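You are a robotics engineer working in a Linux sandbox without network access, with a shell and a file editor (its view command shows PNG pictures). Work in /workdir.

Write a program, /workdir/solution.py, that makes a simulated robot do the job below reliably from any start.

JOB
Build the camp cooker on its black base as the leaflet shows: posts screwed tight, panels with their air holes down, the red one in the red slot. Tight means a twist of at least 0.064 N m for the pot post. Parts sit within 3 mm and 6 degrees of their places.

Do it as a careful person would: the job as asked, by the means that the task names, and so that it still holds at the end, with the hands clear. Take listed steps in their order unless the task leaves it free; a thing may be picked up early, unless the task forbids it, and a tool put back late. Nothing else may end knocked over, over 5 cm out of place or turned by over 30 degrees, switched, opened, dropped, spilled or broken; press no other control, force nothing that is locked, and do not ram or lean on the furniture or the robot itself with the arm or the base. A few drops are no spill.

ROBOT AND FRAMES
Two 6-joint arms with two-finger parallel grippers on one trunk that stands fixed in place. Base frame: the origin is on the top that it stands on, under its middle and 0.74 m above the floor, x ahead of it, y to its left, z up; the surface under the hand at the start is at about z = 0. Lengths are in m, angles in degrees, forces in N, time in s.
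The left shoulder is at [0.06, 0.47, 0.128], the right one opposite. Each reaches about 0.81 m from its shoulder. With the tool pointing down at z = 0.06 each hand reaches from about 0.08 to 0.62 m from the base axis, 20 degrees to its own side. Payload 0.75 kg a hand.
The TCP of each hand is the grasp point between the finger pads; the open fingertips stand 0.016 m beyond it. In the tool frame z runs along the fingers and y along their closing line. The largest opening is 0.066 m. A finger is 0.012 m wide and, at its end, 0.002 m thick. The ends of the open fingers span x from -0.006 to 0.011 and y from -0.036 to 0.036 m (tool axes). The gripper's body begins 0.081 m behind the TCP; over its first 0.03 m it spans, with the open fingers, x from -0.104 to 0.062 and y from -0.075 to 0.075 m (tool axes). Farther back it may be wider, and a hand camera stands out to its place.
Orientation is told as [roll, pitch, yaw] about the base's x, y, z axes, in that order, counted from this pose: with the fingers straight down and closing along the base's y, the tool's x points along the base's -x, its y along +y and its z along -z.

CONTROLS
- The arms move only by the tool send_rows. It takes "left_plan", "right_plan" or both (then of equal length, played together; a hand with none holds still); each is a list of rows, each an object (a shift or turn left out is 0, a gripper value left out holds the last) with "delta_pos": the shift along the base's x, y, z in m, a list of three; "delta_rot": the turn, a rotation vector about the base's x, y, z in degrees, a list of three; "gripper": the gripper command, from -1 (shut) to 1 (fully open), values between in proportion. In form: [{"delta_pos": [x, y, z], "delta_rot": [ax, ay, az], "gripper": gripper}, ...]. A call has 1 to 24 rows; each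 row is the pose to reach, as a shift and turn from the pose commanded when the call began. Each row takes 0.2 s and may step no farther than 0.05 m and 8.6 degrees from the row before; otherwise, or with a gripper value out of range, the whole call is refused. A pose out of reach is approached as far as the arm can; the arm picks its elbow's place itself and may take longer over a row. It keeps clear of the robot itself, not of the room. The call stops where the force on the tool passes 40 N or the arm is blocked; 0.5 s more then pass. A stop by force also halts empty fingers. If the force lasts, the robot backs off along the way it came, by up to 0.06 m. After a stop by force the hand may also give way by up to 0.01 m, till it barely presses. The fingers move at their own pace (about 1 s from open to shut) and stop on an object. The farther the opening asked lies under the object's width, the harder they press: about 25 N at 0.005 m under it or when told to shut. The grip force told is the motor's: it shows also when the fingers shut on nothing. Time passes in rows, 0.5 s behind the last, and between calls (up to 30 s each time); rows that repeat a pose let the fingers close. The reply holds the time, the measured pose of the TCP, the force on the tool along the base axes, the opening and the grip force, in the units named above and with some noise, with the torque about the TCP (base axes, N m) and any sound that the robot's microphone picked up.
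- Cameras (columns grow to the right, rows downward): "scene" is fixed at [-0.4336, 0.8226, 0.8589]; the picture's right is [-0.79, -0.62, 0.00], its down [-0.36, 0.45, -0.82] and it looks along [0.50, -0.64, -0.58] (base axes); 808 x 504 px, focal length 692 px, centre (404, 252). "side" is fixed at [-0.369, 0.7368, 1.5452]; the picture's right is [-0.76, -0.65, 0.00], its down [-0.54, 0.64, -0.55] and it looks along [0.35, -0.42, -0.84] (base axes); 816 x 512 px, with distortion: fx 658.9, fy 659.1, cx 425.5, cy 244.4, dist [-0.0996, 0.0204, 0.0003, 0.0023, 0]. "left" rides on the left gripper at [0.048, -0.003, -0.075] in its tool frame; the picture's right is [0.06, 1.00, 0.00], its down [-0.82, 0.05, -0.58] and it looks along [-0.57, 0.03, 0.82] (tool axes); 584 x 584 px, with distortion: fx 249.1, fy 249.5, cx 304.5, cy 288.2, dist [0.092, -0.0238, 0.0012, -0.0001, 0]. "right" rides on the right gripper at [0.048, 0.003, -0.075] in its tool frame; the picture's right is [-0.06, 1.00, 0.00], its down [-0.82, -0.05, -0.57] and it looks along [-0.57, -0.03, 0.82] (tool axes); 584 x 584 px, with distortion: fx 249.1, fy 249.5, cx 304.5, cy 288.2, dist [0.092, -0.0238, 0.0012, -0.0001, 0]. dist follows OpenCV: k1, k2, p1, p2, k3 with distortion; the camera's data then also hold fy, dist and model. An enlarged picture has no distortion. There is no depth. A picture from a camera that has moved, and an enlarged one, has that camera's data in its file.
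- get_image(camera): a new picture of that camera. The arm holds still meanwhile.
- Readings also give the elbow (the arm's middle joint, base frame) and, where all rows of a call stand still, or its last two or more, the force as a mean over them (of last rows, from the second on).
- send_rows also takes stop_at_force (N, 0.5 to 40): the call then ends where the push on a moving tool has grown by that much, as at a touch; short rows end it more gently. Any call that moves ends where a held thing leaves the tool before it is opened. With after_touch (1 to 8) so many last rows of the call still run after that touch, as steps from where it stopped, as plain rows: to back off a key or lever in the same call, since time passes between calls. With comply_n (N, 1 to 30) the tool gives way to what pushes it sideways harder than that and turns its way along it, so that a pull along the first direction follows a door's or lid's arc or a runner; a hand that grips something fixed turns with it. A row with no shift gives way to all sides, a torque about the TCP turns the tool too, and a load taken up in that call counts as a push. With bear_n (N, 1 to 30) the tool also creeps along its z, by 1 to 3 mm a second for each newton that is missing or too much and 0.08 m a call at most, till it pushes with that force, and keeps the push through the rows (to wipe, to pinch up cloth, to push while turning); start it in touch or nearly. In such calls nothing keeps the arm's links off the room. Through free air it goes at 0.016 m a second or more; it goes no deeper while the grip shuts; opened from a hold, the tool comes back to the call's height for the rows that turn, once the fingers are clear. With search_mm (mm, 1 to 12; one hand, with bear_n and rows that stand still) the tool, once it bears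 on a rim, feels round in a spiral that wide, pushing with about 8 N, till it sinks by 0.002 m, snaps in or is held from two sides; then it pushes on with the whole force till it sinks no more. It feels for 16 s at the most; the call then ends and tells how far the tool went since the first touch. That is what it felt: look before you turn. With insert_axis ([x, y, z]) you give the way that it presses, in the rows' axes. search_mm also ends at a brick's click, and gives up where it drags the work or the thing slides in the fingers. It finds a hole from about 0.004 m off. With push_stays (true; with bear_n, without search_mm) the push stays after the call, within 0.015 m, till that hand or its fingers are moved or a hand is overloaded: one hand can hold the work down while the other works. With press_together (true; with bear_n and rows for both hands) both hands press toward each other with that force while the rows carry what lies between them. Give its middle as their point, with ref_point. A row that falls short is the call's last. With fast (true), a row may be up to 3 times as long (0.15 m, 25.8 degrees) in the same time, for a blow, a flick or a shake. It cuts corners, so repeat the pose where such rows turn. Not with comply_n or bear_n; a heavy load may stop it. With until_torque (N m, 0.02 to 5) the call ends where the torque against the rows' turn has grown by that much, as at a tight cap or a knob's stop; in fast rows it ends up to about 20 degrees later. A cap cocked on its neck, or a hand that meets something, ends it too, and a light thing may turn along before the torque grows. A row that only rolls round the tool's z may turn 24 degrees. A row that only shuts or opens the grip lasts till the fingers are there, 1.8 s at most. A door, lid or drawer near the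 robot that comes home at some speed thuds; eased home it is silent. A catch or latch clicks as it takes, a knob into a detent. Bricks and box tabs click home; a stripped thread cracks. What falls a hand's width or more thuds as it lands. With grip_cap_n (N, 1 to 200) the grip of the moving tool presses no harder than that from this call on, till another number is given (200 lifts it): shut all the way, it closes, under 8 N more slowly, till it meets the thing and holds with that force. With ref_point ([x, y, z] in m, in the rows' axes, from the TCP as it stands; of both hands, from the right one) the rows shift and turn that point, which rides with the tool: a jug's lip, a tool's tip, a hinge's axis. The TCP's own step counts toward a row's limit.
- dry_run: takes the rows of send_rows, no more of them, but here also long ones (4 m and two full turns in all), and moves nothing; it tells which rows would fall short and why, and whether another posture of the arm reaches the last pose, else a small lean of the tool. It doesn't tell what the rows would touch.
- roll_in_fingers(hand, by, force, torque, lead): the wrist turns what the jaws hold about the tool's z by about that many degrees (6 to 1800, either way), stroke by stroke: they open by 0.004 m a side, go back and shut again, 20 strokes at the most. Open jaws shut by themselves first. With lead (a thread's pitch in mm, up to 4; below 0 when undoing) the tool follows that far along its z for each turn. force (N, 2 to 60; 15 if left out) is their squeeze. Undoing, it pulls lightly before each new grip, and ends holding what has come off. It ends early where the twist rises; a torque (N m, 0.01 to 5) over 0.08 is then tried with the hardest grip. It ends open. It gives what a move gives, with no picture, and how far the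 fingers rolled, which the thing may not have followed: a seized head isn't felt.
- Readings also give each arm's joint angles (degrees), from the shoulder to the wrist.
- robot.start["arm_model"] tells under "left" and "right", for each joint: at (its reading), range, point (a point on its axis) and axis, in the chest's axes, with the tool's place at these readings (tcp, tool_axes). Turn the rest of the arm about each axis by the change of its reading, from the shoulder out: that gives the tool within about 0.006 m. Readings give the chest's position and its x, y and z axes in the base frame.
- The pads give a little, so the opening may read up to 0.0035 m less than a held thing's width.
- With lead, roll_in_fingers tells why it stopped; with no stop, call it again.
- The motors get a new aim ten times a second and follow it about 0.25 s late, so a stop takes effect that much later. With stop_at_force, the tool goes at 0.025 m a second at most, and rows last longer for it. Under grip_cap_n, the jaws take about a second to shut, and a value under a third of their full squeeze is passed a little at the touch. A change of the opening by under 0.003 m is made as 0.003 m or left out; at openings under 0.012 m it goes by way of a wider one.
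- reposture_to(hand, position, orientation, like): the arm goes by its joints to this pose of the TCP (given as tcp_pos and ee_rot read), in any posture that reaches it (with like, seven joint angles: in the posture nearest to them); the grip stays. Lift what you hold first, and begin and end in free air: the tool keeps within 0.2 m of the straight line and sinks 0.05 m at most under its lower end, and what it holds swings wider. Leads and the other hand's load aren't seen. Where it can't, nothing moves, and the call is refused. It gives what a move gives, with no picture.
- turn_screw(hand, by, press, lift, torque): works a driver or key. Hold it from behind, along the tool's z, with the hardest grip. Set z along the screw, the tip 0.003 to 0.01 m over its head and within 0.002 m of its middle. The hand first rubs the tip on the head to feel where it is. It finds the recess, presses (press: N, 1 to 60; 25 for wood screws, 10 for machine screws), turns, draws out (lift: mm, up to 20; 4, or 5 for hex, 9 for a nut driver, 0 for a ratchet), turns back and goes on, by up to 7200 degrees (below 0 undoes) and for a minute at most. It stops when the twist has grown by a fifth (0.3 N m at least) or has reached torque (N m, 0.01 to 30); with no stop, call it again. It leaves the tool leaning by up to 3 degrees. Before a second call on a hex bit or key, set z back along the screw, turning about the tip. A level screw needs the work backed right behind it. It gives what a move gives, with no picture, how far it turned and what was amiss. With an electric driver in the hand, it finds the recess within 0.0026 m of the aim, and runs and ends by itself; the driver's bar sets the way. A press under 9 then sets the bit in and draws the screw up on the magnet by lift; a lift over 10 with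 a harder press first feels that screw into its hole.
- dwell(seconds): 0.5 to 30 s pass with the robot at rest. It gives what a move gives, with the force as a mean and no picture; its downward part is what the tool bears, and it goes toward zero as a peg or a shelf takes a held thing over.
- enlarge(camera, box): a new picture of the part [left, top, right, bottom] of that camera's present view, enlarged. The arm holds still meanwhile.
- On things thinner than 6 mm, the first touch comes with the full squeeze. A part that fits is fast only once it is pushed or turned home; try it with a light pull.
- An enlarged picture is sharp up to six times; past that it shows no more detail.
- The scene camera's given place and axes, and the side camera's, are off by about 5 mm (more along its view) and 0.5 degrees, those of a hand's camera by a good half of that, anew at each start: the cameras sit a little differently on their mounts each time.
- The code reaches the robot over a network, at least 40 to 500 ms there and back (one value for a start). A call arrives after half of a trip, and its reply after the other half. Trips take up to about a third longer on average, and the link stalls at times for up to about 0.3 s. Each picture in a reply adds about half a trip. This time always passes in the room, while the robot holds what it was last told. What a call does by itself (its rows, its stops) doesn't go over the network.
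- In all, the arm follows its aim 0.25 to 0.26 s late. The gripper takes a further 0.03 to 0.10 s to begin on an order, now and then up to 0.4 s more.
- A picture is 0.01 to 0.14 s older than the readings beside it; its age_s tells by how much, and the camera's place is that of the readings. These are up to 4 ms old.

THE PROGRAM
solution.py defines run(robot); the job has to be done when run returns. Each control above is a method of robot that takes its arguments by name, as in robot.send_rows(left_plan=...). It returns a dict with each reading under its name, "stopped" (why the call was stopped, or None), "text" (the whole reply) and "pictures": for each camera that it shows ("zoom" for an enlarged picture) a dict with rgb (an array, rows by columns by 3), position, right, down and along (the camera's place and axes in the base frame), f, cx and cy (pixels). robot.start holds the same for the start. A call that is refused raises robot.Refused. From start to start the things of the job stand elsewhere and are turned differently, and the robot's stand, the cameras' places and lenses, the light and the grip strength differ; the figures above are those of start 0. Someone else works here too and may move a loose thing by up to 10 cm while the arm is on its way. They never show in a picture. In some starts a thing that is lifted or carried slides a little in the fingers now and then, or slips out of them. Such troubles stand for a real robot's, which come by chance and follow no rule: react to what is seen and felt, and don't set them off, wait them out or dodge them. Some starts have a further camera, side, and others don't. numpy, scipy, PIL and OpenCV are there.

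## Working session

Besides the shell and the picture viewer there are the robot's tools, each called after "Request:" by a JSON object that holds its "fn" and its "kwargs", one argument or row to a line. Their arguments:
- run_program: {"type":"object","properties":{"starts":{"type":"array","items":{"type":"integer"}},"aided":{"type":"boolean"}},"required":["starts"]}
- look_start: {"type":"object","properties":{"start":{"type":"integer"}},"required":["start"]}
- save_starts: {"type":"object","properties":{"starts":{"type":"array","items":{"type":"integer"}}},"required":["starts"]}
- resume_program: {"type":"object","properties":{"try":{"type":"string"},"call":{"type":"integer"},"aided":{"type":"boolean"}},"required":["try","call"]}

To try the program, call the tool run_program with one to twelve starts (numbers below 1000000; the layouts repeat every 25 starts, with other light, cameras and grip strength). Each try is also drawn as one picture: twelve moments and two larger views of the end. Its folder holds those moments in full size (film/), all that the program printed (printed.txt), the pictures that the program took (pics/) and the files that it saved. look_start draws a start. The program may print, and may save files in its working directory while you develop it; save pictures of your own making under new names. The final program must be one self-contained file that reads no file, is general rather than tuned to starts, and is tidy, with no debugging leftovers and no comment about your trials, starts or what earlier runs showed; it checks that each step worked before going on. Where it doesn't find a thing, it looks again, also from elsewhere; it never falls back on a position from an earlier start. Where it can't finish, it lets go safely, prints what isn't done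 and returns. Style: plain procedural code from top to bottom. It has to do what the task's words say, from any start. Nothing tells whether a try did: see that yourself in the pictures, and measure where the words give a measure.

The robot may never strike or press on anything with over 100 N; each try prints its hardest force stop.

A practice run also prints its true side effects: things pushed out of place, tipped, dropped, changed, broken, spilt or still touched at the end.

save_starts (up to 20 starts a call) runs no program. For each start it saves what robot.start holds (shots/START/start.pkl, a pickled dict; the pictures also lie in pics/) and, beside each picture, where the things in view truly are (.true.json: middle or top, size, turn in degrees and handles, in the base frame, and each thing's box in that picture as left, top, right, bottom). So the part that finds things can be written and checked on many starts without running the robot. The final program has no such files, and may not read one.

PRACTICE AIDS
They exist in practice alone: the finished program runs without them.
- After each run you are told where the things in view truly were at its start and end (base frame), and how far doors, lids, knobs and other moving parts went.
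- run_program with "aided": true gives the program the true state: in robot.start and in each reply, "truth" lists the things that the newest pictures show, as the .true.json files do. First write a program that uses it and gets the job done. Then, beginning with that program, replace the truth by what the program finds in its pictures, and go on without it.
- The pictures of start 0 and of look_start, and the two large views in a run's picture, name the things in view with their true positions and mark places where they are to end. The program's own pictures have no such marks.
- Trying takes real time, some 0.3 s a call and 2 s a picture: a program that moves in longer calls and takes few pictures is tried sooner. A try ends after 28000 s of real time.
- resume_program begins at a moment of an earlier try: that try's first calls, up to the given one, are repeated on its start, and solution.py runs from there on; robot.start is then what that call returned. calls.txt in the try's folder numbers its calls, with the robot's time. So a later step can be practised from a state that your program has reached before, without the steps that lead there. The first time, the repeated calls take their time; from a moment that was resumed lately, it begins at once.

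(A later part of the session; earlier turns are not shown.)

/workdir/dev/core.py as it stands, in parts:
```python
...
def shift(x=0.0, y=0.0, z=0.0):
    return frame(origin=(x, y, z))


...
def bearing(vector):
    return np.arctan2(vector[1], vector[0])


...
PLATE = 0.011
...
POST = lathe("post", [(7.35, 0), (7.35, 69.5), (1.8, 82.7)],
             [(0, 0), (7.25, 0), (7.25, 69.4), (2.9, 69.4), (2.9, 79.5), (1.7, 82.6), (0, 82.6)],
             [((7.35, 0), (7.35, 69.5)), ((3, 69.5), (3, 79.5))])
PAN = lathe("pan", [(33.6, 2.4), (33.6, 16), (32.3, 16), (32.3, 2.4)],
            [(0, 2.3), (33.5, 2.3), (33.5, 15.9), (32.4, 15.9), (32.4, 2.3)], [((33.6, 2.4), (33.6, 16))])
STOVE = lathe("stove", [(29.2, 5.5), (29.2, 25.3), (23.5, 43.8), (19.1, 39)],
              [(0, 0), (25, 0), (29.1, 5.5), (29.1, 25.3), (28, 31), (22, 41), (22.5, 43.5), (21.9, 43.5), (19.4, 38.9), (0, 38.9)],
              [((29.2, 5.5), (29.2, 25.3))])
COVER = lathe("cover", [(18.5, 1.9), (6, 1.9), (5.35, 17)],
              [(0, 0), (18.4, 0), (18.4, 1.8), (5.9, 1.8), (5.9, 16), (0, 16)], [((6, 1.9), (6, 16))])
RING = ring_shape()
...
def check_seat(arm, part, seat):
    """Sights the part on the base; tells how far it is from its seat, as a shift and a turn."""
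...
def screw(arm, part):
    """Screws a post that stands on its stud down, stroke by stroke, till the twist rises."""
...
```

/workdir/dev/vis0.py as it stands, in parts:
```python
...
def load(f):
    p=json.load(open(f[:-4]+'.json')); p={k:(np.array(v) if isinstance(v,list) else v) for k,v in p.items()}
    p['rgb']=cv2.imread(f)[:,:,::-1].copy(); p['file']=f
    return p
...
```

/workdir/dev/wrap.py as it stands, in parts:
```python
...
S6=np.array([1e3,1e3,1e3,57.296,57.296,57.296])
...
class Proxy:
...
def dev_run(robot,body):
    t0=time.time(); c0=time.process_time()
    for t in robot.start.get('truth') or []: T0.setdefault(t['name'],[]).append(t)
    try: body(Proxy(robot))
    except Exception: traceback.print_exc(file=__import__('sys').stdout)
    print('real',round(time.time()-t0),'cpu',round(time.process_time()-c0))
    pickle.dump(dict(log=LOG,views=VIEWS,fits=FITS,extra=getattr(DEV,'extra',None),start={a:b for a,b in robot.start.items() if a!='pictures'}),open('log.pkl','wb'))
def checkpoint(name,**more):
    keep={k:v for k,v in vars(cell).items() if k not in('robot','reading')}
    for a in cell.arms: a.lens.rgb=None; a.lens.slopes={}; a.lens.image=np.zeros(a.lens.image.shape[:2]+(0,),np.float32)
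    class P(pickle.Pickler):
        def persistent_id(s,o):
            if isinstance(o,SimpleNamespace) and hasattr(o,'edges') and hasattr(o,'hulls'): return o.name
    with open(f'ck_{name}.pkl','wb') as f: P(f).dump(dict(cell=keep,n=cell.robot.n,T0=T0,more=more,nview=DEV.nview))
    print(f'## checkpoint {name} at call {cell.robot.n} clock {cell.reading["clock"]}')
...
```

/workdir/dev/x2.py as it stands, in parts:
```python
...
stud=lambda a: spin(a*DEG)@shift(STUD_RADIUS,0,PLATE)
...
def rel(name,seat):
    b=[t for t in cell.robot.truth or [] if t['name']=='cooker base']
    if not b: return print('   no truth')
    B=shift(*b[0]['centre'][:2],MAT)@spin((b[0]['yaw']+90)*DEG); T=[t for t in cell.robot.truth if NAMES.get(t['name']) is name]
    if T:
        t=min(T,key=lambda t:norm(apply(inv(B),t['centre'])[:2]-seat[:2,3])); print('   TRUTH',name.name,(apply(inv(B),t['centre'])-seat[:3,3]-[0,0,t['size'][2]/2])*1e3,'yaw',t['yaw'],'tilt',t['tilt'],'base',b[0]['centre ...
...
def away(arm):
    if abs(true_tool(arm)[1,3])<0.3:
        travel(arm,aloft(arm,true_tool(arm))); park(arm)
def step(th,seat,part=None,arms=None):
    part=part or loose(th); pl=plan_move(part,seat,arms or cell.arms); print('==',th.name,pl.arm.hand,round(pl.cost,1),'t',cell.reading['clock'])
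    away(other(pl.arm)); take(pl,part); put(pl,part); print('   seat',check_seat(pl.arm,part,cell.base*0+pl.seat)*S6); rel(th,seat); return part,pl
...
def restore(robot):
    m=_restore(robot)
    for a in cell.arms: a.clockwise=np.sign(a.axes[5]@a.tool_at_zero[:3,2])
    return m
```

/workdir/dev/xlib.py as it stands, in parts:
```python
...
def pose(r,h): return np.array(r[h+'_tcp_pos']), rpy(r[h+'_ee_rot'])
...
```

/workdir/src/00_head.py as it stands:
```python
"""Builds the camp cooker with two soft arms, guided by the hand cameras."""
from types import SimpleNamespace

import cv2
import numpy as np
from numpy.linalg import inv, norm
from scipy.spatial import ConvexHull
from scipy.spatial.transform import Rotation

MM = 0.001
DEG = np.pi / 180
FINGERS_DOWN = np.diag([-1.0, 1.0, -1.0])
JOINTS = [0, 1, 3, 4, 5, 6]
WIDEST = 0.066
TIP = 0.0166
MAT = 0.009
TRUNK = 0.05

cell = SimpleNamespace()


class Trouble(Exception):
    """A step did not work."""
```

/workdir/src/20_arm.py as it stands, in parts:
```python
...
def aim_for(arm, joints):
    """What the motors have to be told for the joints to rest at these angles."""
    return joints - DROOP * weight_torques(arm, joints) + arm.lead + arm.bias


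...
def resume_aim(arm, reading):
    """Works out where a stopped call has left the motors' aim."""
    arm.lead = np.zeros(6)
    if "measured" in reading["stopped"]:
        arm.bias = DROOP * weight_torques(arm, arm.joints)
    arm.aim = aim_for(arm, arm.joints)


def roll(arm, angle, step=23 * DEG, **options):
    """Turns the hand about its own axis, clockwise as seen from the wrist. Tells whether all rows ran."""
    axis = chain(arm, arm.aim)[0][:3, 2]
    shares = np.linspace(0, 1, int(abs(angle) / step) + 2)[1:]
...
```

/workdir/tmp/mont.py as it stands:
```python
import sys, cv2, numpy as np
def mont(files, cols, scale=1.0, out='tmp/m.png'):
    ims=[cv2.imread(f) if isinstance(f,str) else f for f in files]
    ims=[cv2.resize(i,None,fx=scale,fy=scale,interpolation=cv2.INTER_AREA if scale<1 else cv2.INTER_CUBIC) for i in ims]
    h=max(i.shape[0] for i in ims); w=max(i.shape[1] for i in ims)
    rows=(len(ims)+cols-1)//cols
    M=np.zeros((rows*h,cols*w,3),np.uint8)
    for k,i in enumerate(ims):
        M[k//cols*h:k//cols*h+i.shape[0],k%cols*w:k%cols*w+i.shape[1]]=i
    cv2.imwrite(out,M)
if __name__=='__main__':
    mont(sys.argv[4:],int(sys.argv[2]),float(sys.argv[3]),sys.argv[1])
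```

```bash
cd /workdir && cat dev/build.sh dev/wrap.py dev/x2.py dev/e12.py dev/e13.py dev/planchk.py dev/pr.sh dev/off.py
```

```text
#!/bin/bash
# usage: build.sh [experiment [checkpoint]]  -> solution.py
cd /workdir
python3 - "$@" <<'Q'
import sys,glob,os,base64,zlib
parts=sorted(glob.glob('src/[0-9]*.py'))
t=''.join(open(f).read() for f in parts)
t=t.replace('#PARTS\n',open('src/parts.py').read())
open('dev/core.py','w').write(t)
if len(sys.argv)>1:
    t+='\nCK=%r\n'%(base64.b64encode(zlib.compress(open(sys.argv[2],'rb').read())).decode() if len(sys.argv)>2 else None)
    t+=open('dev/wrap.py').read()+open(sys.argv[1]).read()
open('solution.py','w').write(t.rstrip()+'\n')
Q
python3 -c "import ast;ast.parse(open('/workdir/solution.py').read())"
# ======== development wrapper
import pickle, time, os, traceback
np.set_printoptions(precision=2,suppress=True,linewidth=220)
S6=np.array([1e3,1e3,1e3,57.296,57.296,57.296])
LOG=[]; TRUTH={}; NFIT=[0]; DEV=SimpleNamespace(draw=True,save=True,nview=0)
class Proxy:
    def __init__(s,r): s._r=r; s.start=r.start; s.Refused=r.Refused; s.n=0; s.truth=r.start.get('truth')
    def __getattr__(s,name):
        def f(**k):
            r=getattr(s._r,name)(**k); s.n+=1
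            if r.get('truth') is not None: s.truth=r['truth']
            LOG.append(dict(n=s.n,name=name,args=k,r={a:b for a,b in r.items() if a!='pictures'}))
            ex=[t for t in r['text'].split('\n') if t.split(':')[0] not in r and 'times;' not in t and t!='taken']
            if ex or r['stopped']: print(f'   [{s.n} {name}]',r['stopped'],ex)
            return r
        return f
def truth(name,near=None):
    T=[t for t in cell.robot.truth or [] if name in t['name']]
    if near is not None: T=sorted(T,key=lambda t:norm(np.array(t['centre'])-near))[:1]
    return [(t['centre'],t['yaw'],t['tilt']) for t in T]
T0={}
def to_world(p):
    b=T0['cooker base'][0]; return apply(cell.base@inv(shift(b['centre'][0],b['centre'][1],MAT)@spin((b['yaw']+90)*DEG)),p)
def calib_report(arm):
    u=arm.unknowns; print(arm.hand,'base',untwist(cell.base)*S6,'stand',u[:6]*S6,'zero',u[6:12]/DEG,'sag',u[12:18]/DEG,'mount',u[18:]*S6)
    R=np.array([untwist(inv(s.base)@inv(true_tool(arm,s.joints)@true_mount(arm))@cell.base)*S6 for s in arm.sightings])
    print('   n',len(R),'res rms',np.sqrt((R**2).mean(0)),'max',abs(R).max(0))
def packview(v): return dict(hand=v.arm.hand,joints=v.joints,opening=v.opening,dist=v.dist,fx=v.fx,fy=v.fy,cx=v.cx,cy=v.cy,tool=v.tool,camera=v.camera,id=v.id,parts=[(p.thing.name,pose_of(p)) for p in cell.parts])
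VIEWS={}; FITS=[]
_mv=make_view
def make_view(arm,picture):
    v=_mv(arm,picture); DEV.nview+=1; v.id=DEV.nview; v.rgb=picture['rgb']; v.call=cell.robot.n; VIEWS[v.id]=dict(packview(v),call=v.call,truth=cell.robot.truth,base=cell.base)
    if DEV.save: cv2.imwrite(f'v{v.id:03d}.png',picture['rgb'][:,:,::-1])
    return v
def overlay(v,thing,pose,img=None,col=(0,255,0)):
    img=v.rgb[:,:,::-1].copy() if img is None else img; E=showing(v,thing,pose)
    if len(E):
        for u in edge_spots(v,pose,E)[0]: cv2.circle(img,(int(u[0]*16),int(u[1]*16)),18,col,-1,cv2.LINE_AA,4)
    return img
_fp=fit_pose
def fit_pose(views,thing,pose,doubt,reaches=(8,5,3,2),prior=None,**k):
    f=_fp(views,thing,pose,doubt,reaches,prior,**k); NFIT[0]+=1
    FITS.append(dict(n=NFIT[0],views=[packview(v) for v in views],pivot=k.get('pivot'),thing=thing.name,pose0=pose,prior=prior,doubt=doubt,pose=f.pose,share=f.share,count=f.count))
    if DEV.draw: print(f'      fit{NFIT[0]} c{cell.robot.n} v{[v.id for v in views]} {thing.name} share {f.share:.2f} n {f.count} at',f.pose[:3,3]*1e3,f'tilt {tilt_of(f.pose)/DEG:.1f} d',gap(pose if prior is None else prior,f.pose)*S6)
    return f
def dev_run(robot,body):
    t0=time.time(); c0=time.process_time()
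    for t in robot.start.get('truth') or []: T0.setdefault(t['name'],[]).append(t)
    try: body(Proxy(robot))
    except Exception: traceback.print_exc(file=__import__('sys').stdout)
    print('real',round(time.time()-t0),'cpu',round(time.process_time()-c0))
    pickle.dump(dict(log=LOG,views=VIEWS,fits=FITS,extra=getattr(DEV,'extra',None),start={a:b for a,b in robot.start.items() if a!='pictures'}),open('log.pkl','wb'))
def checkpoint(name,**more):
    keep={k:v for k,v in vars(cell).items() if k not in('robot','reading')}
    for a in cell.arms: a.lens.rgb=None; a.lens.slopes={}; a.lens.image=np.zeros(a.lens.image.shape[:2]+(0,),np.float32)
    class P(pickle.Pickler):
        def persistent_id(s,o):
            if isinstance(o,SimpleNamespace) and hasattr(o,'edges') and hasattr(o,'hulls'): return o.name
    with open(f'ck_{name}.pkl','wb') as f: P(f).dump(dict(cell=keep,n=cell.robot.n,T0=T0,more=more,nview=DEV.nview))
    print(f'## checkpoint {name} at call {cell.robot.n} clock {cell.reading["clock"]}')
def restore(robot):
    import base64,io,zlib
    class U(pickle.Unpickler):
        def persistent_load(s,n): return [t for t in globals().values() if isinstance(t,SimpleNamespace) and hasattr(t,'hulls') and t.name==n][0]
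    d=U(io.BytesIO(zlib.decompress(base64.b64decode(CK)))).load()
    vars(cell).update(d['cell']); cell.robot=robot; robot.n=d['n']; T0.clear(); T0.update(d['T0']); DEV.nview=d['nview']; take_reading(robot.start)
    return d['more']
def state(arm,tag=''):
    T=true_tool(arm); print(f'  {tag} c{cell.robot.n} t{cell.reading["clock"]} {arm.hand} at',T[:3,3]*1e3,'open',round(arm.opening*1e3,1),'grip',cell.reading[arm.hand+'_finger_force'],'F',arm.force,'M',cell.reading[arm.hand+'_moment'])
def err(arm,goal,point=(0,0,0)): return gap(true_tool(arm)@shift(*point),goal@shift(*point))*S6
def note(tag,arm,goal,point): print(f'   {tag:12s} c{cell.robot.n} t{cell.reading["clock"]} off',-err(arm,goal,point),'open',round(arm.opening*1e3,1),'F',arm.force,'Mz',cell.reading[arm.hand+'_moment'][2])
NAMES={'pot post':POST,'priming pan':PAN,'red can stove':STOVE,'copper filler cover':COVER,'pot ring':RING,'tall windscreen panel':TALL_PANEL,'low windscreen panel':RED_PANEL,'blue brew pot':POT,'blue brew lid':LID}
def parts_from_truth():
    cell.parts=[]
    for n,th in NAMES.items():
        for t in T0[n]:
            c=to_world(t['centre']); P=shift(c[0],c[1],c[2]-t['size'][2]/2)@spin((t['yaw']+(90 if th is RING else 180 if th is POT else 0))*DEG+bearing(cell.base[:3,0]))
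            if th is POT: P=P@shift(0.0145)
            if t['tilt']>4: P=P@shift(z=t['size'][2]/2)@frame(turn(inv(P[:3,:3])@[0,-t['tilt']*DEG,0]))@shift(z=-t['size'][2]/2)
            cell.parts.append(SimpleNamespace(thing=th,pose=P,carrier=None))
slot=lambda a: spin(a*DEG)@shift(SLOT_RADIUS,0,PLATE)@spin(90*DEG)
stud=lambda a: spin(a*DEG)@shift(STUD_RADIUS,0,PLATE)
def loose(th): return min([p for p in cell.parts if p.thing is th and p.carrier is None],key=lambda p:p.pose[1,3])
def rel(name,seat):
    b=[t for t in cell.robot.truth or [] if t['name']=='cooker base']
    if not b: return print('   no truth')
    B=shift(*b[0]['centre'][:2],MAT)@spin((b[0]['yaw']+90)*DEG); T=[t for t in cell.robot.truth if NAMES.get(t['name']) is name]
    if T:
        t=min(T,key=lambda t:norm(apply(inv(B),t['centre'])[:2]-seat[:2,3])); print('   TRUTH',name.name,(apply(inv(B),t['centre'])-seat[:3,3]-[0,0,t['size'][2]/2])*1e3,'yaw',t['yaw'],'tilt',t['tilt'],'base',b[0]['centre'],b[0]['yaw'])
def other(arm): return cell.left if arm is cell.right else cell.right
def away(arm):
    if abs(true_tool(arm)[1,3])<0.3:
        travel(arm,aloft(arm,true_tool(arm))); park(arm)
def step(th,seat,part=None,arms=None):
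    part=part or loose(th); pl=plan_move(part,seat,arms or cell.arms); print('==',th.name,pl.arm.hand,round(pl.cost,1),'t',cell.reading['clock'])
    away(other(pl.arm)); take(pl,part); put(pl,part); print('   seat',check_seat(pl.arm,part,cell.base*0+pl.seat)*S6); rel(th,seat); return part,pl
def fix():
    if not hasattr(cell,'parts'): parts_from_truth()

_restore=restore
def restore(robot):
    m=_restore(robot)
    for a in cell.arms: a.clockwise=np.sign(a.axes[5]@a.tool_at_zero[:3,2])
    return m
def err(arm,goal,point=(0,0,0)): return gap(true_tool(arm)@shift(*point),goal@shift(*point))*S6
def note(tag,arm,goal,point): print(f'   {tag:12s} c{cell.robot.n} t{cell.reading["clock"]} off',-err(arm,goal,point),'open',round(arm.opening*1e3,1),'F',arm.force,'Mz',cell.reading[arm.hand+'_moment'][2])
NAMES={'pot post':POST,'priming pan':PAN,'red can stove':STOVE,'copper filler cover':COVER,'pot ring':RING,'tall windscreen panel':TALL_PANEL,'low windscreen panel':RED_PANEL,'blue brew pot':POT,'blue brew lid':LID}
def parts_from_truth():
    cell.parts=[]
    for n,th in NAMES.items():
        for t in T0[n]:
            c=to_world(t['centre']); P=shift(c[0],c[1],c[2]-t['size'][2]/2)@spin((t['yaw']+(90 if th is RING else 180 if th is POT else 0))*DEG+bearing(cell.base[:3,0]))
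            if th is POT: P=P@shift(0.0145)
            if t['tilt']>4: P=P@shift(z=t['size'][2]/2)@frame(turn(inv(P[:3,:3])@[0,-t['tilt']*DEG,0]))@shift(z=-t['size'][2]/2)
            cell.parts.append(SimpleNamespace(thing=th,pose=P,carrier=None))
slot=lambda a: spin(a*DEG)@shift(SLOT_RADIUS,0,PLATE)@spin(90*DEG)
stud=lambda a: spin(a*DEG)@shift(STUD_RADIUS,0,PLATE)
def loose(th): return min([p for p in cell.parts if p.thing is th and p.carrier is None],key=lambda p:p.pose[1,3])
def rel(name,seat):
    b=[t for t in cell.robot.truth or [] if t['name']=='cooker base']
    if not b: return print('   no truth')
    B=shift(*b[0]['centre'][:2],MAT)@spin((b[0]['yaw']+90)*DEG); T=[t for t in cell.robot.truth if NAMES.get(t['name']) is name]
    if T:
        t=min(T,key=lambda t:norm(apply(inv(B),t['centre'])[:2]-seat[:2,3])); print('   TRUTH',name.name,(apply(inv(B),t['centre'])-seat[:3,3]-[0,0,t['size'][2]/2])*1e3,'yaw',t['yaw'],'tilt',t['tilt'],'base',b[0]['centre'],b[0]['yaw'])
def other(arm): return cell.left if arm is cell.right else cell.right
def away(arm):
    if abs(true_tool(arm)[1,3])<0.3:
        travel(arm,aloft(arm,true_tool(arm))); park(arm)
def step(th,seat,part=None,arms=None):
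    part=part or loose(th); pl=plan_move(part,seat,arms or cell.arms); print('==',th.name,pl.arm.hand,round(pl.cost,1),'t',cell.reading['clock'])
    away(other(pl.arm)); take(pl,part); put(pl,part); print('   seat',check_seat(pl.arm,part,cell.base*0+pl.seat)*S6); rel(th,seat); return part,pl
def fix():
    if not hasattr(cell,'parts'): parts_from_truth()
def body(robot):
    restore(robot); parts_from_truth(); P=[]
    for a in (-120,0,120):
        p,pl=step(POST,stud(a)@shift(z=0.0035)); P.append(p)
    checkpoint('set')
    screw(cell.left,P[2]); print(check_seat(cell.left,P[2],stud(120))*S6); rel(POST,stud(120)); away(cell.left)
    for p,a in zip(P,(-120,0)):
        screw(cell.right,p); print(check_seat(cell.right,p,stud(a))*S6); rel(POST,stud(a))
    checkpoint('posts')
def run(robot): dev_run(robot,body)
def err(arm,goal,point=(0,0,0)): return gap(true_tool(arm)@shift(*point),goal@shift(*point))*S6
def note(tag,arm,goal,point): print(f'   {tag:12s} c{cell.robot.n} t{cell.reading["clock"]} off',-err(arm,goal,point),'open',round(arm.opening*1e3,1),'F',arm.force,'Mz',cell.reading[arm.hand+'_moment'][2])
NAMES={'pot post':POST,'priming pan':PAN,'red can stove':STOVE,'copper filler cover':COVER,'pot ring':RING,'tall windscreen panel':TALL_PANEL,'low windscreen panel':RED_PANEL,'blue brew pot':POT,'blue brew lid':LID}
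def parts_from_truth():
    cell.parts=[]
    for n,th in NAMES.items():
        for t in T0[n]:
            c=to_world(t['centre']); P=shift(c[0],c[1],c[2]-t['size'][2]/2)@spin((t['yaw']+(90 if th is RING else 180 if th is POT else 0))*DEG+bearing(cell.base[:3,0]))
            if th is POT: P=P@shift(0.0145)
            if t['tilt']>4: P=P@shift(z=t['size'][2]/2)@frame(turn(inv(P[:3,:3])@[0,-t['tilt']*DEG,0]))@shift(z=-t['size'][2]/2)
            cell.parts.append(SimpleNamespace(thing=th,pose=P,carrier=None))
slot=lambda a: spin(a*DEG)@shift(SLOT_RADIUS,0,PLATE)@spin(90*DEG)
stud=lambda a: spin(a*DEG)@shift(STUD_RADIUS,0,PLATE)
def loose(th): return min([p for p in cell.parts if p.thing is th and p.carrier is None],key=lambda p:p.pose[1,3])
def rel(name,seat):
    b=[t for t in cell.robot.truth or [] if t['name']=='cooker base']
    if not b: return print('   no truth')
    B=shift(*b[0]['centre'][:2],MAT)@spin((b[0]['yaw']+90)*DEG); T=[t for t in cell.robot.truth if NAMES.get(t['name']) is name]
    if T:
        t=min(T,key=lambda t:norm(apply(inv(B),t['centre'])[:2]-seat[:2,3])); print('   TRUTH',name.name,(apply(inv(B),t['centre'])-seat[:3,3]-[0,0,t['size'][2]/2])*1e3,'yaw',t['yaw'],'tilt',t['tilt'],'base',b[0]['centre'],b[0]['yaw'])
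def other(arm): return cell.left if arm is cell.right else cell.right
def away(arm):
    if abs(true_tool(arm)[1,3])<0.3:
        travel(arm,aloft(arm,true_tool(arm))); park(arm)
def step(th,seat,part=None,arms=None):
    part=part or loose(th); pl=plan_move(part,seat,arms or cell.arms); print('==',th.name,pl.arm.hand,round(pl.cost,1),'t',cell.reading['clock'])
    away(other(pl.arm)); take(pl,part); put(pl,part); print('   seat',check_seat(pl.arm,part,cell.base*0+pl.seat)*S6); rel(th,seat); return part,pl
def fix():
    if not hasattr(cell,'parts'): parts_from_truth()

_restore=restore
def restore(robot):
    m=_restore(robot)
    for a in cell.arms: a.clockwise=np.sign(a.axes[5]@a.tool_at_zero[:3,2])
    return m
def body(robot):
    restore(robot); parts_from_truth(); DEV.draw=False
    part=loose(POST); pl=plan_move(part,stud(120)@shift(z=0.0035),[cell.left]); arm=pl.arm; take(pl,part)
    def goal(h): return shift(z=h)@cell.base@pl.seat@inv(part.pose)
    carry(arm,goal(0.025)); rng=np.random.default_rng(0)
    for k in range(6):
        sight_base(arm); sight_held(arm,part); foot=part.pose[:3,3]; a=rng.uniform(0,6.28); off=shift(0.002*np.cos(a),0.002*np.sin(a))
        creep(arm,off@goal(0.008),learn=0.6); note('above',arm,goal(0),foot)
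        r=robot.send_rows(left_plan=[{}]*2,bear_n=4,search_mm=4,insert_axis=[0,0,-1]); take_reading(r); print({k:v for k,v in r.items() if not k.startswith(('left','right','chest','text','pict','truth'))})
        note('searched',arm,goal(0),foot); sight_base(arm); sight_held(arm,part); note('seen',arm,goal(0),part.pose[:3,3])
        arm.lead*=0; arm.aim=aim_for(arm,arm.joints)
        creep(arm,shift(z=0.016)@true_tool(arm)); note('up',arm,goal(0),foot); print('      bias',arm.bias/DEG,'base',untwist(cell.base)*S6)
def run(robot): dev_run(robot,body)
from off import *
import json,time
NAMES={'pot post':POST,'priming pan':PAN,'red can stove':STOVE,'copper filler cover':COVER,'pot ring':RING,'tall windscreen panel':TALL_PANEL,'low windscreen panel':RED_PANEL,'blue brew pot':POT,'blue brew lid':LID}
def setup(k):
    st=pickle.load(open(f'/workdir/shots/{k}/start.pkl','rb')); cell.left,cell.right=cell.arms=[new_arm(st,h) for h in('left','right')]
    T={}
    for f in ('scene','side','left','right'):
        try: J=json.load(open(f'/workdir/shots/{k}/pics/000_{f}.true.json'))
        except FileNotFoundError: continue
        for t in J['things']: T[(t['name'],tuple(t['centre']))]=t
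    cell.parts=[]
    for t in T.values():
        c=t['centre']
        if t['name']=='cooker base': cell.base=shift(c[0],c[1],MAT)
        else:
            th=NAMES[t['name']]; P=shift(c[0],c[1],c[2]-t['size'][2]/2)@spin((t['yaw']+(90 if th is RING else 180 if th is POT else 0))*DEG)
            if th is POT: P=P@shift(0.0145)
            cell.parts.append(SimpleNamespace(thing=th,pose=P,carrier=None))
slot=lambda a: spin(a*DEG)@shift(SLOT_RADIUS,0,PLATE)@spin(90*DEG)
SEATS=[(POST,spin(a*DEG)@shift(STUD_RADIUS,0,PLATE)) for a in(-120,0,120)]+[(PAN,shift(z=PLATE)),(STOVE,shift(z=PLATE+.0024)),(COVER,shift(z=PLATE+.0414)),(RING,shift(z=PLATE+.0695))]+[(TALL_PANEL,slot(a)) for a in(-60,-120,0,60,120)]+[(RED_PANEL,slot(180)),(POT,shift(z=PLATE+.0733)@spin(90*DEG)),(LID,shift(z=PLATE+.135))]
def describe(arm,T,th,w,part):
    q=posture(arm,T); return f'head {bearing(-T[:3,0])/DEG:5.0f} tilt {180-tilt_of(T)/DEG:3.0f} elb {q[2]/DEG:3.0f} roll {q[5]/DEG:4.0f} room {np.sort(clearances(apply(T,hand_points(w)),obstacles(part)))[:3]*1e3}'
if __name__=='__main__':
  for k in sys.argv[1:]:
    setup(k); print('start',k,cell.base[:2,3],len(cell.parts))
    for th,seat in SEATS:
        c=[p for p in cell.parts if p.thing is th and p.carrier is None]
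        if not c: continue
        part=min(c,key=lambda p:p.pose[1,3]); t=time.time(); pl=plan_move(part,seat,cell.arms)
        if pl is None: print(th.name,'NONE')
        else: print(f'{th.name:10s} {pl.arm.hand:5s} cost {pl.cost:5.1f} pick',describe(pl.arm,pl.start@pl.grip,th,th.clear,part),'| put',describe(pl.arm,cell.base@pl.seat@pl.grip,th,min(th.width+.008,WIDEST),part),f'{time.time()-t:.1f}s')
        part.pose,part.carrier=seat,'base'
#!/bin/bash
# compact print of a run
grep -v 'fit.* base share [01].[89]' /workdir/runs/$1/printed.txt | sed -E 's/ +/ /g; s/\[ /[/g; s/ \]/]/g; s/stopped in row.*\(left hand\): |stopped in row.*\(right hand\): //; s/; the commanded.*//' | cut -c1-${2:-150}
import pickle,sys,numpy as np,cv2
sys.path.insert(0,'/workdir/dev'); sys.path.insert(0,'/workdir/tmp')
import core
from core import *
from mont import mont
np.set_printoptions(precision=2,suppress=True,linewidth=220)
S6=np.array([1e3,1e3,1e3,57.296,57.296,57.296])
cell.parts=[]
def loadrun(run): return pickle.load(open(f'/workdir/runs/{run}/log.pkl','rb'))
def loadview(run,d):
    rgb=cv2.imread(f'/workdir/runs/{run}/v{d["id"]:03d}.png')[:,:,::-1].copy()
    v=SimpleNamespace(**d); v.rgb=rgb; v.image=cv2.GaussianBlur(rgb.astype(np.float32),(0,0),0.7); v.slopes={}
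    v.arm=SimpleNamespace(hand=d['hand'],held=None)
    cell.parts=[SimpleNamespace(thing=THING(n),pose=p,carrier=None) for n,p in d.get('parts',[])]
    return v
def THING(n): return [t for t in vars(core).values() if isinstance(t,SimpleNamespace) and getattr(t,'name',0)==n][0]
def dots(img,uv,col=(0,255,0),r=20):
    for u in uv:
        if np.all(np.abs(u)<3000): cv2.circle(img,(int(u[0]*16),int(u[1]*16)),r,col,-1,cv2.LINE_AA,4)
    return img
def overlay(v,thing,pose,img=None,col=(0,255,0)):
    img=v.rgb[:,:,::-1].copy() if img is None else img; E=showing(v,thing,pose)
    return dots(img,edge_spots(v,pose,E)[0],col) if len(E) else img
def sheet(ims,cols,scale,out='/workdir/tmp/m.png'):
    ims=[cv2.resize(i,None,fx=scale,fy=scale,interpolation=cv2.INTER_AREA) for i in ims]
    while len(ims)%cols: ims.append(ims[0]*0)
    cv2.imwrite(out,np.vstack([np.hstack(ims[i:i+cols]) for i in range(0,len(ims),cols)]))
```

View /workdir/start0/pics/000_scene.png

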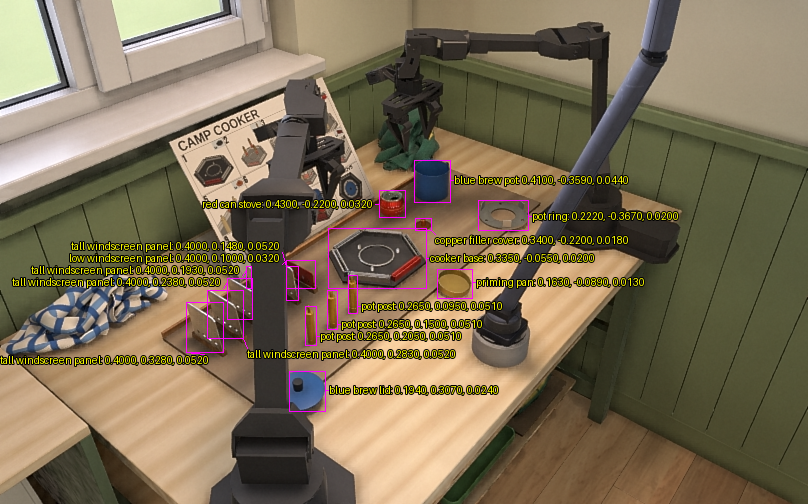

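```bash
cd /workdir && ls runs/021_start0 runs/021_start0/film | head -70; dev/pr.sh 021_start0 200 | head -20; head -c 1500 runs/021_start0/calls.txt; echo; sed -n 48,60p runs/021_start0/calls.txt | cut -c1-250
```

```text
runs/021_start0:
calls.txt
film
film.png
log.pkl
pics
printed.txt
solution.py
v023.png
v024.png
v025.png
v026.png
v027.png
v028.png
v029.png
v030.png
v031.png
v032.png
v033.png
v034.png
v035.png
v036.png
v037.png
v038.png
v039.png
v040.png
v041.png
v042.png
v043.png
v044.png
v045.png
v046.png
v047.png
v048.png

runs/021_start0/film:
00_90s.png
01_97s.png
02_104s.png
03_111s.png
04_126s.png
05_133s.png
06_152s.png
07_181s.png
08_204s.png
09_228s.png
10_252s.png
11_255s.png
 before shut c53 t103.6 off [0.09 0.57 -0.74 0.26 0.14 0.] open 36.0 F [-0.4 0. 1.3] Mz 0.0
 shut c54 t105.3 off [0.06 0.9 -1.7 0.45 0.23 0.01] open 14.1 F [-0.4 0.4 2.9] Mz 0.01
 [55 send_rows] the held thing left the tool
 above c60 t113.5 off [-0.18 -0.97 5.33 0.06 -0.09 0.18] open 0.0 F [1.9 -4.7 -0.2] Mz 0.02
 [61 send_rows] it sank and bears again, or is held from two sides
{'stopped': 'it sank and bears again, or is held from two sides
 searched c61 t126.1 off [-6.46 2.89 -51.85 -1.24 -0.82 -0.08] open 0.0 F [1.1 -0.5 1.] Mz 0.01
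 seen c63 t126.1 off [-6.28 3.64 -51.57 -1.22 -0.76 -0.07] open 0.0 F [1.1 -0.5 1.] Mz 0.01
 up c64 t128.6 off [-7.1 4.27 -41.68 -0.75 -0.62 -0.12] open 0.0 F [0.7 -0.2 -2.3] Mz 0.05
 bias [-0.15 -0.04 0.8 0.25 0.04 -0.41] base [328.99 -45.43 8.67 0. 0. 1.1]
 above c67 t133.4 off [0.32 0.45 12.6 -0.39 0.01 -0.17] open 0.0 F [-2. 4.4 -1.8] Mz 0.04
 [68 send_rows] it sank and bears again, or is held from two sides
{'stopped': 'it sank and bears again, or is held from two sides
 searched c68 t152.4 off [-3.49 3.98 -50.34 -0.58 -0.1 0.26] open 0.0 F [0.6 -1.2 -0.7] Mz -0.01
 seen c70 t152.4 off [-3.23 5.13 -50.49 -0.55 -0.03 0.29] open 0.0 F [0.6 -1.2 -0.7] Mz -0.01
 up c71 t154.9 off [-4.54 6.33 -40.08 -0.02 0.16 0.22] open 0.0 F [1.2 -0.8 -1.5] Mz -0.01
 bias [-0.21 -0.52 1.1 0.22 -0.14 -0.31] base [329. -45.42 8.81 0. 0. 1.11]
 above c74 t159.4 off [3.81 -0.6 12.62 -0.17 -0.2 0.15] open 0.0 F [-2. 5.3 -0.4] Mz 0.04
{'stopped': None, 'clock': 181.5, 'the left tool went since the first touch': [0.0092, -0.0009, 0.0]}
 searched c75 t181.5 off [16.68 -2.57 -51.63 -0.68 -0.21 0.11] open 0.0 F [-3. 6.1 6.2] Mz -0.04
1 2.7 s send_rows
2 4.3 s send_rows
3 5.5 s send_rows
4 5.6 s enlarge
5 7.3 s send_rows
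6 8.5 s send_rows
7 8.6 s enlarge
8 12.5 s send_rows
9 12.6 s get_image
10 14.9 s send_rows
11 15.0 s enlarge
12 19.0 s send_rows
13 19.1 s enlarge
14 23.0 s send_rows
15 23.1 s enlarge
16 28.8 s send_rows
17 28.9 s enlarge
18 33.8 s send_rows
19 33.9 s enlarge
20 37.5 s send_rows
21 37.6 s enlarge
22 41.9 s send_rows
23 42.0 s enlarge
24 47.9 s send_rows
25 50.8 s send_rows
26 52.4 s send_rows
27 53.6 s send_rows
28 53.7 s enlarge
29 55.4 s send_rows
30 56.6 s send_rows
31 56.7 s enlarge
32 60.5 s send_rows
33 60.6 s get_image
34 62.9 s send_rows
35 63.0 s enlarge
36 67.0 s send_rows
37 67.2 s enlarge
38 71.2 s send_rows
39 71.3 s enlarge
40 77.0 s send_rows
41 77.1 s enlarge
42 81.5 s send_rows
43 81.8 s enlarge
44 85.1 s send_rows
45 85.2 s enlarge
46 89.6 s send_rows
47 89.7 s enlarge
48 91.5 s send_rows
49 97.1 s send_rows
50 99.1 s send_rows
51 99.2 s enlarge
52 101.4 s send_rows
53 103.6 s send_rows
54 105.3 s send_rows
55 107.4 s send_rows
56 107.5 s enlarge
57 111.2 s send_rows
58 111.3 s enlarge
59 111.6 s enlarge
60 113.5 s send_rows
61 126.1 s send_rows
62 126.2 s enlarge
63 126.5 s enlarge
64 128.6 s send_rows
65 128.7 s enlarge
66 129.0 s enlarge
67 133.4 s send_rows
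68 152.4 s send_rows
69 152.5 s enlarge
70 152.8 s enlarge
71 154.9 s send_rows
72 155.0 s enlarge
73 155.3 s enlarge
74 159.4 s send_rows
75 181.5 s send_rows
76 181.6 s enlarge
77 181.8 s enlarge
78 184.0 s sen
48 91.5 s send_rows
49 97.1 s send_rows
50 99.1 s send_rows
51 99.2 s enlarge
52 101.4 s send_rows
53 103.6 s send_rows
54 105.3 s send_rows
55 107.4 s send_rows
56 107.5 s enlarge
57 111.2 s send_rows
58 111.3 s enlarge
59 111.6 s enlarge
60 113.5 s send_rows
```

```bash
cd /workdir && python3 tmp/mont.py tmp/m.png 3 0.7 runs/021_start0/v023.png runs/021_start0/v024.png runs/021_start0/v025.png runs/021_start0/film/02_104s.png runs/021_start0/film/03_111s.png runs/021_start0/film/04_126s.png; python3 - <<'Q'
import pickle
d=pickle.load(open('/workdir/runs/021_start0/log.pkl','rb'))
for l in d['log']:
    if l['n'] in (54,55):
        print(l['n'],{k:(v if k!='left_plan' else (len(v),v[-1])) for k,v in l['args'].items()}); print(l['r']['text'][:1500])
Q
```

```text
54 {'left_plan': (3, {'gripper': -1.0}), 'grip_cap_n': 200}
clock: 105.3
left_tcp_pos: [0.2596, 0.0844, 0.0721]
left_ee_rot: [0.6, -3.2, -61.6]
left_contact_force: [-0.4, 0.4, 2.9]
left_mean force: [-0.76, -0.01, 2.38]
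left_moment: [0.0, 0.01, 0.01]
left_gripper_width: 0.0141
left_finger_force: 25.2
left_joint angles: [63.0, 18.1, 0.0, 96.2, -0.8, 62.6, 1.7]
left_elbow: [0.128, 0.3369, 0.3949]
right_tcp_pos: [0.2982, -0.3088, 0.1998]
right_ee_rot: [0.7, -0.8, 30.4]
right_contact_force: [0.0, 0.1, -0.5]
right_mean force: [0.13, 0.23, 0.02]
right_moment: [0.0, -0.02, -0.01]
right_gripper_width: 0.066
right_finger_force: 0.1
right_joint angles: [33.7, -13.7, 0.0, 110.2, 0.6, 82.7, 3.1]
right_elbow: [0.0491, -0.477, 0.4341]
left joints allow a turn about the tool's z of: [170.0, -170.0]
chest position: [0.0001, -0.0, 0.1279]
chest axes: [[1.0, 0.0, 0.0], [0.0, 1.0, 0.0], [0.0, 0.0, 1.0]]
55 {'left_plan': (8, {'delta_pos': [-0.00048813381922885313, -0.0035095707478403904, 0.04305275432265976], 'delta_rot': [-1.7236314551850942, -0.8881866903273451, 0.11743323003388095]})}
clock: 107.4
left_tcp_pos: [0.2594, 0.0855, 0.1009]
left_ee_rot: [0.7, -3.2, -61.6]
left_contact_force: [-0.1, -0.6, -1.1]
left_moment: [-0.06, 0.0, -0.05]
left_gripper_width: 0.0
left_finger_force: 19.5
left_joint angles: [62.9, 15.8, 0.0, 93.7, -0.8, 67.3, 1.6]
left_elbow: [0.1231, 0.3459, 0.3999]
right_tcp_pos: [0.2982, -0.3088, 0.1998]
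right_ee_rot: [0.7, -0.8, 30.4]
right_contact_force: [-0.3, 0.6, 0.2]
right_moment: [0.01, -0.02, 0.01]
right_gripper_width: 0.066
right_finger_force: 0.1
right_joint angles: [33.7, -13.7, 0.0, 110.2, 0.6, 82.7, 3.1]
right_elbow: [0.0491, -0.477, 0.4341]
left joints allow a turn about the tool's z of: [170.0, -170.0]
chest position: [0.0001, -0.0, 0.1279]
chest axes: [[1.0, 0.0, 0.0], [0.0, 1.0, 0.0], [0.0, 0.0, 1.0]]
stopped in row 8 (left hand): the held thing left the tool; the commanded pose is now the measured one
```

View /workdir/tmp/m.png

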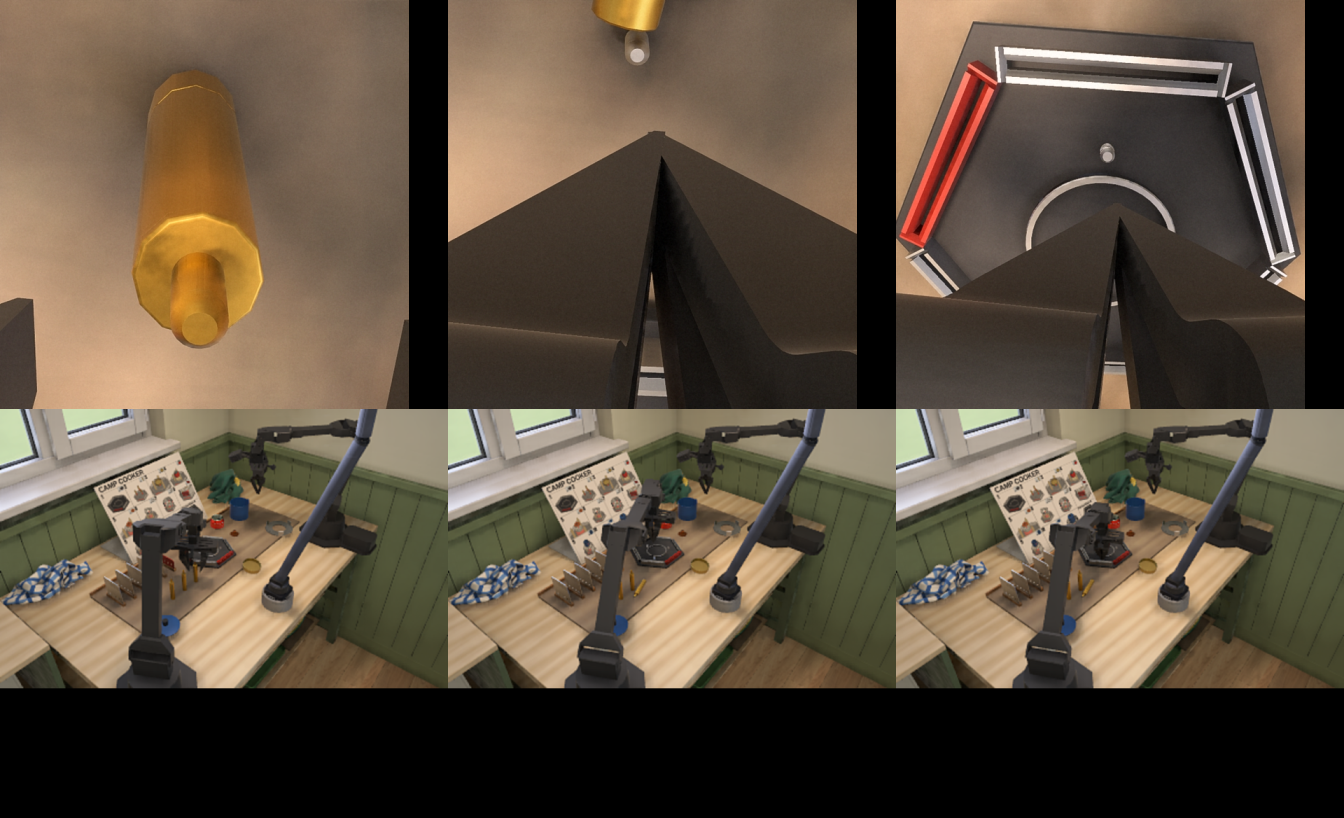

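```bash
cd /workdir && python3 - <<'Q'
import re
p='src/00_head.py'; t=open(p).read()
t=t.replace('''    """A step did not work."""
''','''    """A step did not work."""


class Slipped(Trouble):
    """The held part has left the fingers."""
''')
open(p,'w').write(t)
p='src/20_arm.py'; t=open(p).read()
t=t.replace('''    arm.aim = aim_for(arm, arm.joints)


def roll''','''    arm.aim = aim_for(arm, arm.joints)
    if "left the tool" in reading["stopped"]:
        raise Slipped("a part slipped out of the %s hand" % arm.hand)


def roll''')
open(p,'w').write(t)
Q
cat > tmp/body.py <<'Q'
def body(robot):
    restore(robot); P=[p for p in cell.parts if p.thing is POST]; P.sort(key=lambda p:bearing(p.pose[:3,3]))
    away(cell.left)
    for p,a in zip(P,(-120,0)):
        screw(cell.right,p); print(check_seat(cell.right,p,stud(a))*S6); rel(POST,stud(a))
    away(cell.right)
    screw(cell.left,P[2]); print(check_seat(cell.left,P[2],stud(120))*S6); rel(POST,stud(120))
    checkpoint('posts')
    step(PAN,shift(z=PLATE)); checkpoint('pan')
    step(STOVE,shift(z=PLATE+.0024)); checkpoint('stove')
    step(COVER,shift(z=PLATE+.0414)); checkpoint('cover')
    step(RING,shift(z=PLATE+.0695)); checkpoint('ring')
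def run(robot): dev_run(robot,body)
Q
cat dev/x2.py tmp/body.py > dev/e14.py; dev/build.sh dev/e14.py runs/020_start0/ck_set.pkl
```

```text
(no output)
```

Request:
{"fn": "resume_program", "kwargs": {
  "try": "020_start0",
  "call": 143,
  "aided": true
}}

```text
start 0: the program ran to its end; ended at 588 s after 212 calls; force stops 0; side effects: none; picture: runs/022_start0/film.png
truly, at the start (base frame, m): priming pan middle [0.163, -0.089, 0.013], turned 28.0 degrees; red can stove middle [0.43, -0.22, 0.032], turned -90.0 degrees; copper filler cover middle [0.34, -0.22, 0.018], turned -90.0 degrees; pot ring middle [0.222, -0.367, 0.02], turned 100.0 degrees; blue brew pot middle [0.41, -0.359, 0.044], turned -90.0 degrees; blue brew lid middle [0.194, 0.307, 0.024], turned -151.0 degrees; low windscreen panel middle [0.4, 0.1, 0.032], turned 0.0 degrees; tall windscreen panel middle [0.4, 0.148, 0.052], turned 0.0 degrees; tall windscreen panel middle [0.4, 0.193, 0.052], turned 0.0 degrees; tall windscreen panel middle [0.4, 0.238, 0.052], turned 0.0 degrees; tall windscreen panel middle [0.4, 0.283, 0.052], turned 0.0 degrees; tall windscreen panel middle [0.4, 0.328, 0.052], turned 0.0 degrees; pot post middle [0.265, 0.095, 0.051], turned -90.0 degrees; pot post middle [0.265, 0.15, 0.051], turned -90.0 degrees; pot post middle [0.265, 0.205, 0.051], turned -90.0 degrees; cooker base middle [0.335, -0.055, 0.02], turned -90.0 degrees
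truly, at the end (base frame, m): priming pan middle [0.336, -0.06, 0.027], turned -23.0 degrees; red can stove middle [0.336, -0.059, 0.044], turned -123.0 degrees; copper filler cover middle [0.336, -0.061, 0.07], turned -104.0 degrees; pot ring middle [0.336, -0.06, 0.101], turned 146.0 degrees; blue brew pot middle [0.41, -0.359, 0.044], turned -90.0 degrees; blue brew lid middle [0.194, 0.307, 0.024], turned -151.0 degrees; low windscreen panel middle [0.4, 0.1, 0.032], turned 0.0 degrees; tall windscreen panel middle [0.4, 0.149, 0.051], turned 0.0 degrees; tall windscreen panel middle [0.4, 0.194, 0.051], turned 0.0 degrees; tall windscreen panel middle [0.4, 0.239, 0.051], turned 0.0 degrees; tall windscreen panel middle [0.4, 0.284, 0.051], turned 0.0 degrees; tall windscreen panel middle [0.4, 0.329, 0.051], turned 0.0 degrees; pot post middle [0.31, -0.099, 0.061], turned -131.0 degrees; pot post middle [0.383, -0.062, 0.061], turned -79.0 degrees; pot post middle [0.315, -0.017, 0.063], turned -71.0 degrees; cooker base middle [0.336, -0.059, 0.02], turned -94.0 degrees
 61.24] tilt 0.6 d [ 0.16  0.32 -0.58  1.31  0.17 -0.03]
   seen         c327 t549.4 off [ 0.24 -1.31  0.07  0.42  0.37  0.26] open 10.8 F [ 0.1 -0.3  6.7] Mz -0.06
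   opened       c329 t552.1 off [-0.12  0.85  0.54  0.01 -0.15  0.08] open 22.8 F [2.6 2.4 0. ] Mz -0.03
      fit46 c331 v[101] base share 1.00 n 266 at [329.89 -50.54   8.94] tilt 0.1 d [ 0.18 -0.08  0.27 -0.01 -0.08 -0.2 ]
      fit47 c332 v[102] cover share 0.90 n 52 at [330.4  -51.75  61.55] tilt 0.2 d [-0.04 -0.05 -0.08 -0.71  0.74 -0.  ]
   seat [ 0.56 -1.18  0.22 -0.04 -0.22  0.34]
   TRUTH cover [ 0.14 -2.    0.1 ] yaw -104.0 tilt 0 base [0.336, -0.059, 0.02] -94.0
## checkpoint cover at call 332 clock 554.3
== ring right 0.3 t 554.3
      fit48 c335 v[103] ring share 0.92 n 127 at [ 221.91 -360.6     9.7 ] tilt 0.1 d [-0.4   0.12  0.77 -0.1   0.96 -0.11]
   before shut  c340 t568.8 off [ 0.93  0.93  1.26  0.46 -0.5  -0.2 ] open 17.8 F [ 0.5 -0.7 -1.8] Mz 0.04
   shut         c341 t570.2 off [ 1.08  1.6   1.73  0.66 -0.47 -0.3 ] open 2.3 F [-1.  -0.2  0.8] Mz -0.03
      fit49 c343 v[104] ring share 0.95 n 84 at [ 220.96 -359.94   35.97] tilt 1.3 d [-0.05 -0.13 -0.37 -0.55  0.16  0.38]
      fit50 c345 v[105] base share 1.00 n 183 at [329.78 -50.58   8.77] tilt 0.1 d [ 0.13  0.   -0.15  0.07 -0.05 -0.04]
      fit51 c346 v[106] ring share 0.91 n 80 at [336.57 -48.7  122.03] tilt 0.6 d [ 0.11 -0.04 -0.19 -0.64  0.15  0.16]
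   above        c347 t579.1 off [ 1.46  1.28 21.86  0.02 -0.25  0.23] open 2.3 F [ 2.   2.5 -0.3] Mz 0.02
   settled      c348 t580.1 off [ 0.59 -0.67 18.2  -0.2  -0.14 -0.26] open 2.3 F [ 1.6  3.1 -0.6] Mz 0.05
   down         c349 t582.7 off [-0.99  0.23  0.51  0.39 -0.27 -0.12] open 2.3 F [-1.4 -0.5  9.2] Mz -0.07
      fit52 c350 v[107] ring share 0.94 n 67 at [330.58 -51.07  91.16] tilt 2.3 d [ 0.18 -0.01  0.73  1.48  0.93 -0.09]
   seen         c350 t582.7 off [ 0.85 -0.45  1.87  1.36 -1.88 -0.28] open 2.3 F [-1.4 -0.5  9.2] Mz -0.07
   opened       c352 t585.4 off [-1.44  0.9   0.56 -0.05 -0.09  0.26] open 13.3 F [ 0.8  0.  -1.1] Mz 0.03
      fit53 c354 v[108] base share 0.97 n 153 at [329.94 -50.54   8.75] tilt 0.1 d [ 0.03 -0.07 -0.35  0.05  0.06  0.02]
      fit54 c355 v[109] ring share 0.91 n 121 at [330.35 -50.83  89.53] tilt 1.4 d [-0.08  0.26 -0.24 -0.75 -0.13 -0.2 ]
   seat [ 0.43 -0.28  0.28  1.32  0.46 -0.37]
   TRUTH ring [ 0.07 -1.    0.5 ] yaw 146.0 tilt 2 base [0.336, -0.059, 0.02] -94.0
## checkpoint ring at call 355 clock 587.6
real 573 cpu 11
```

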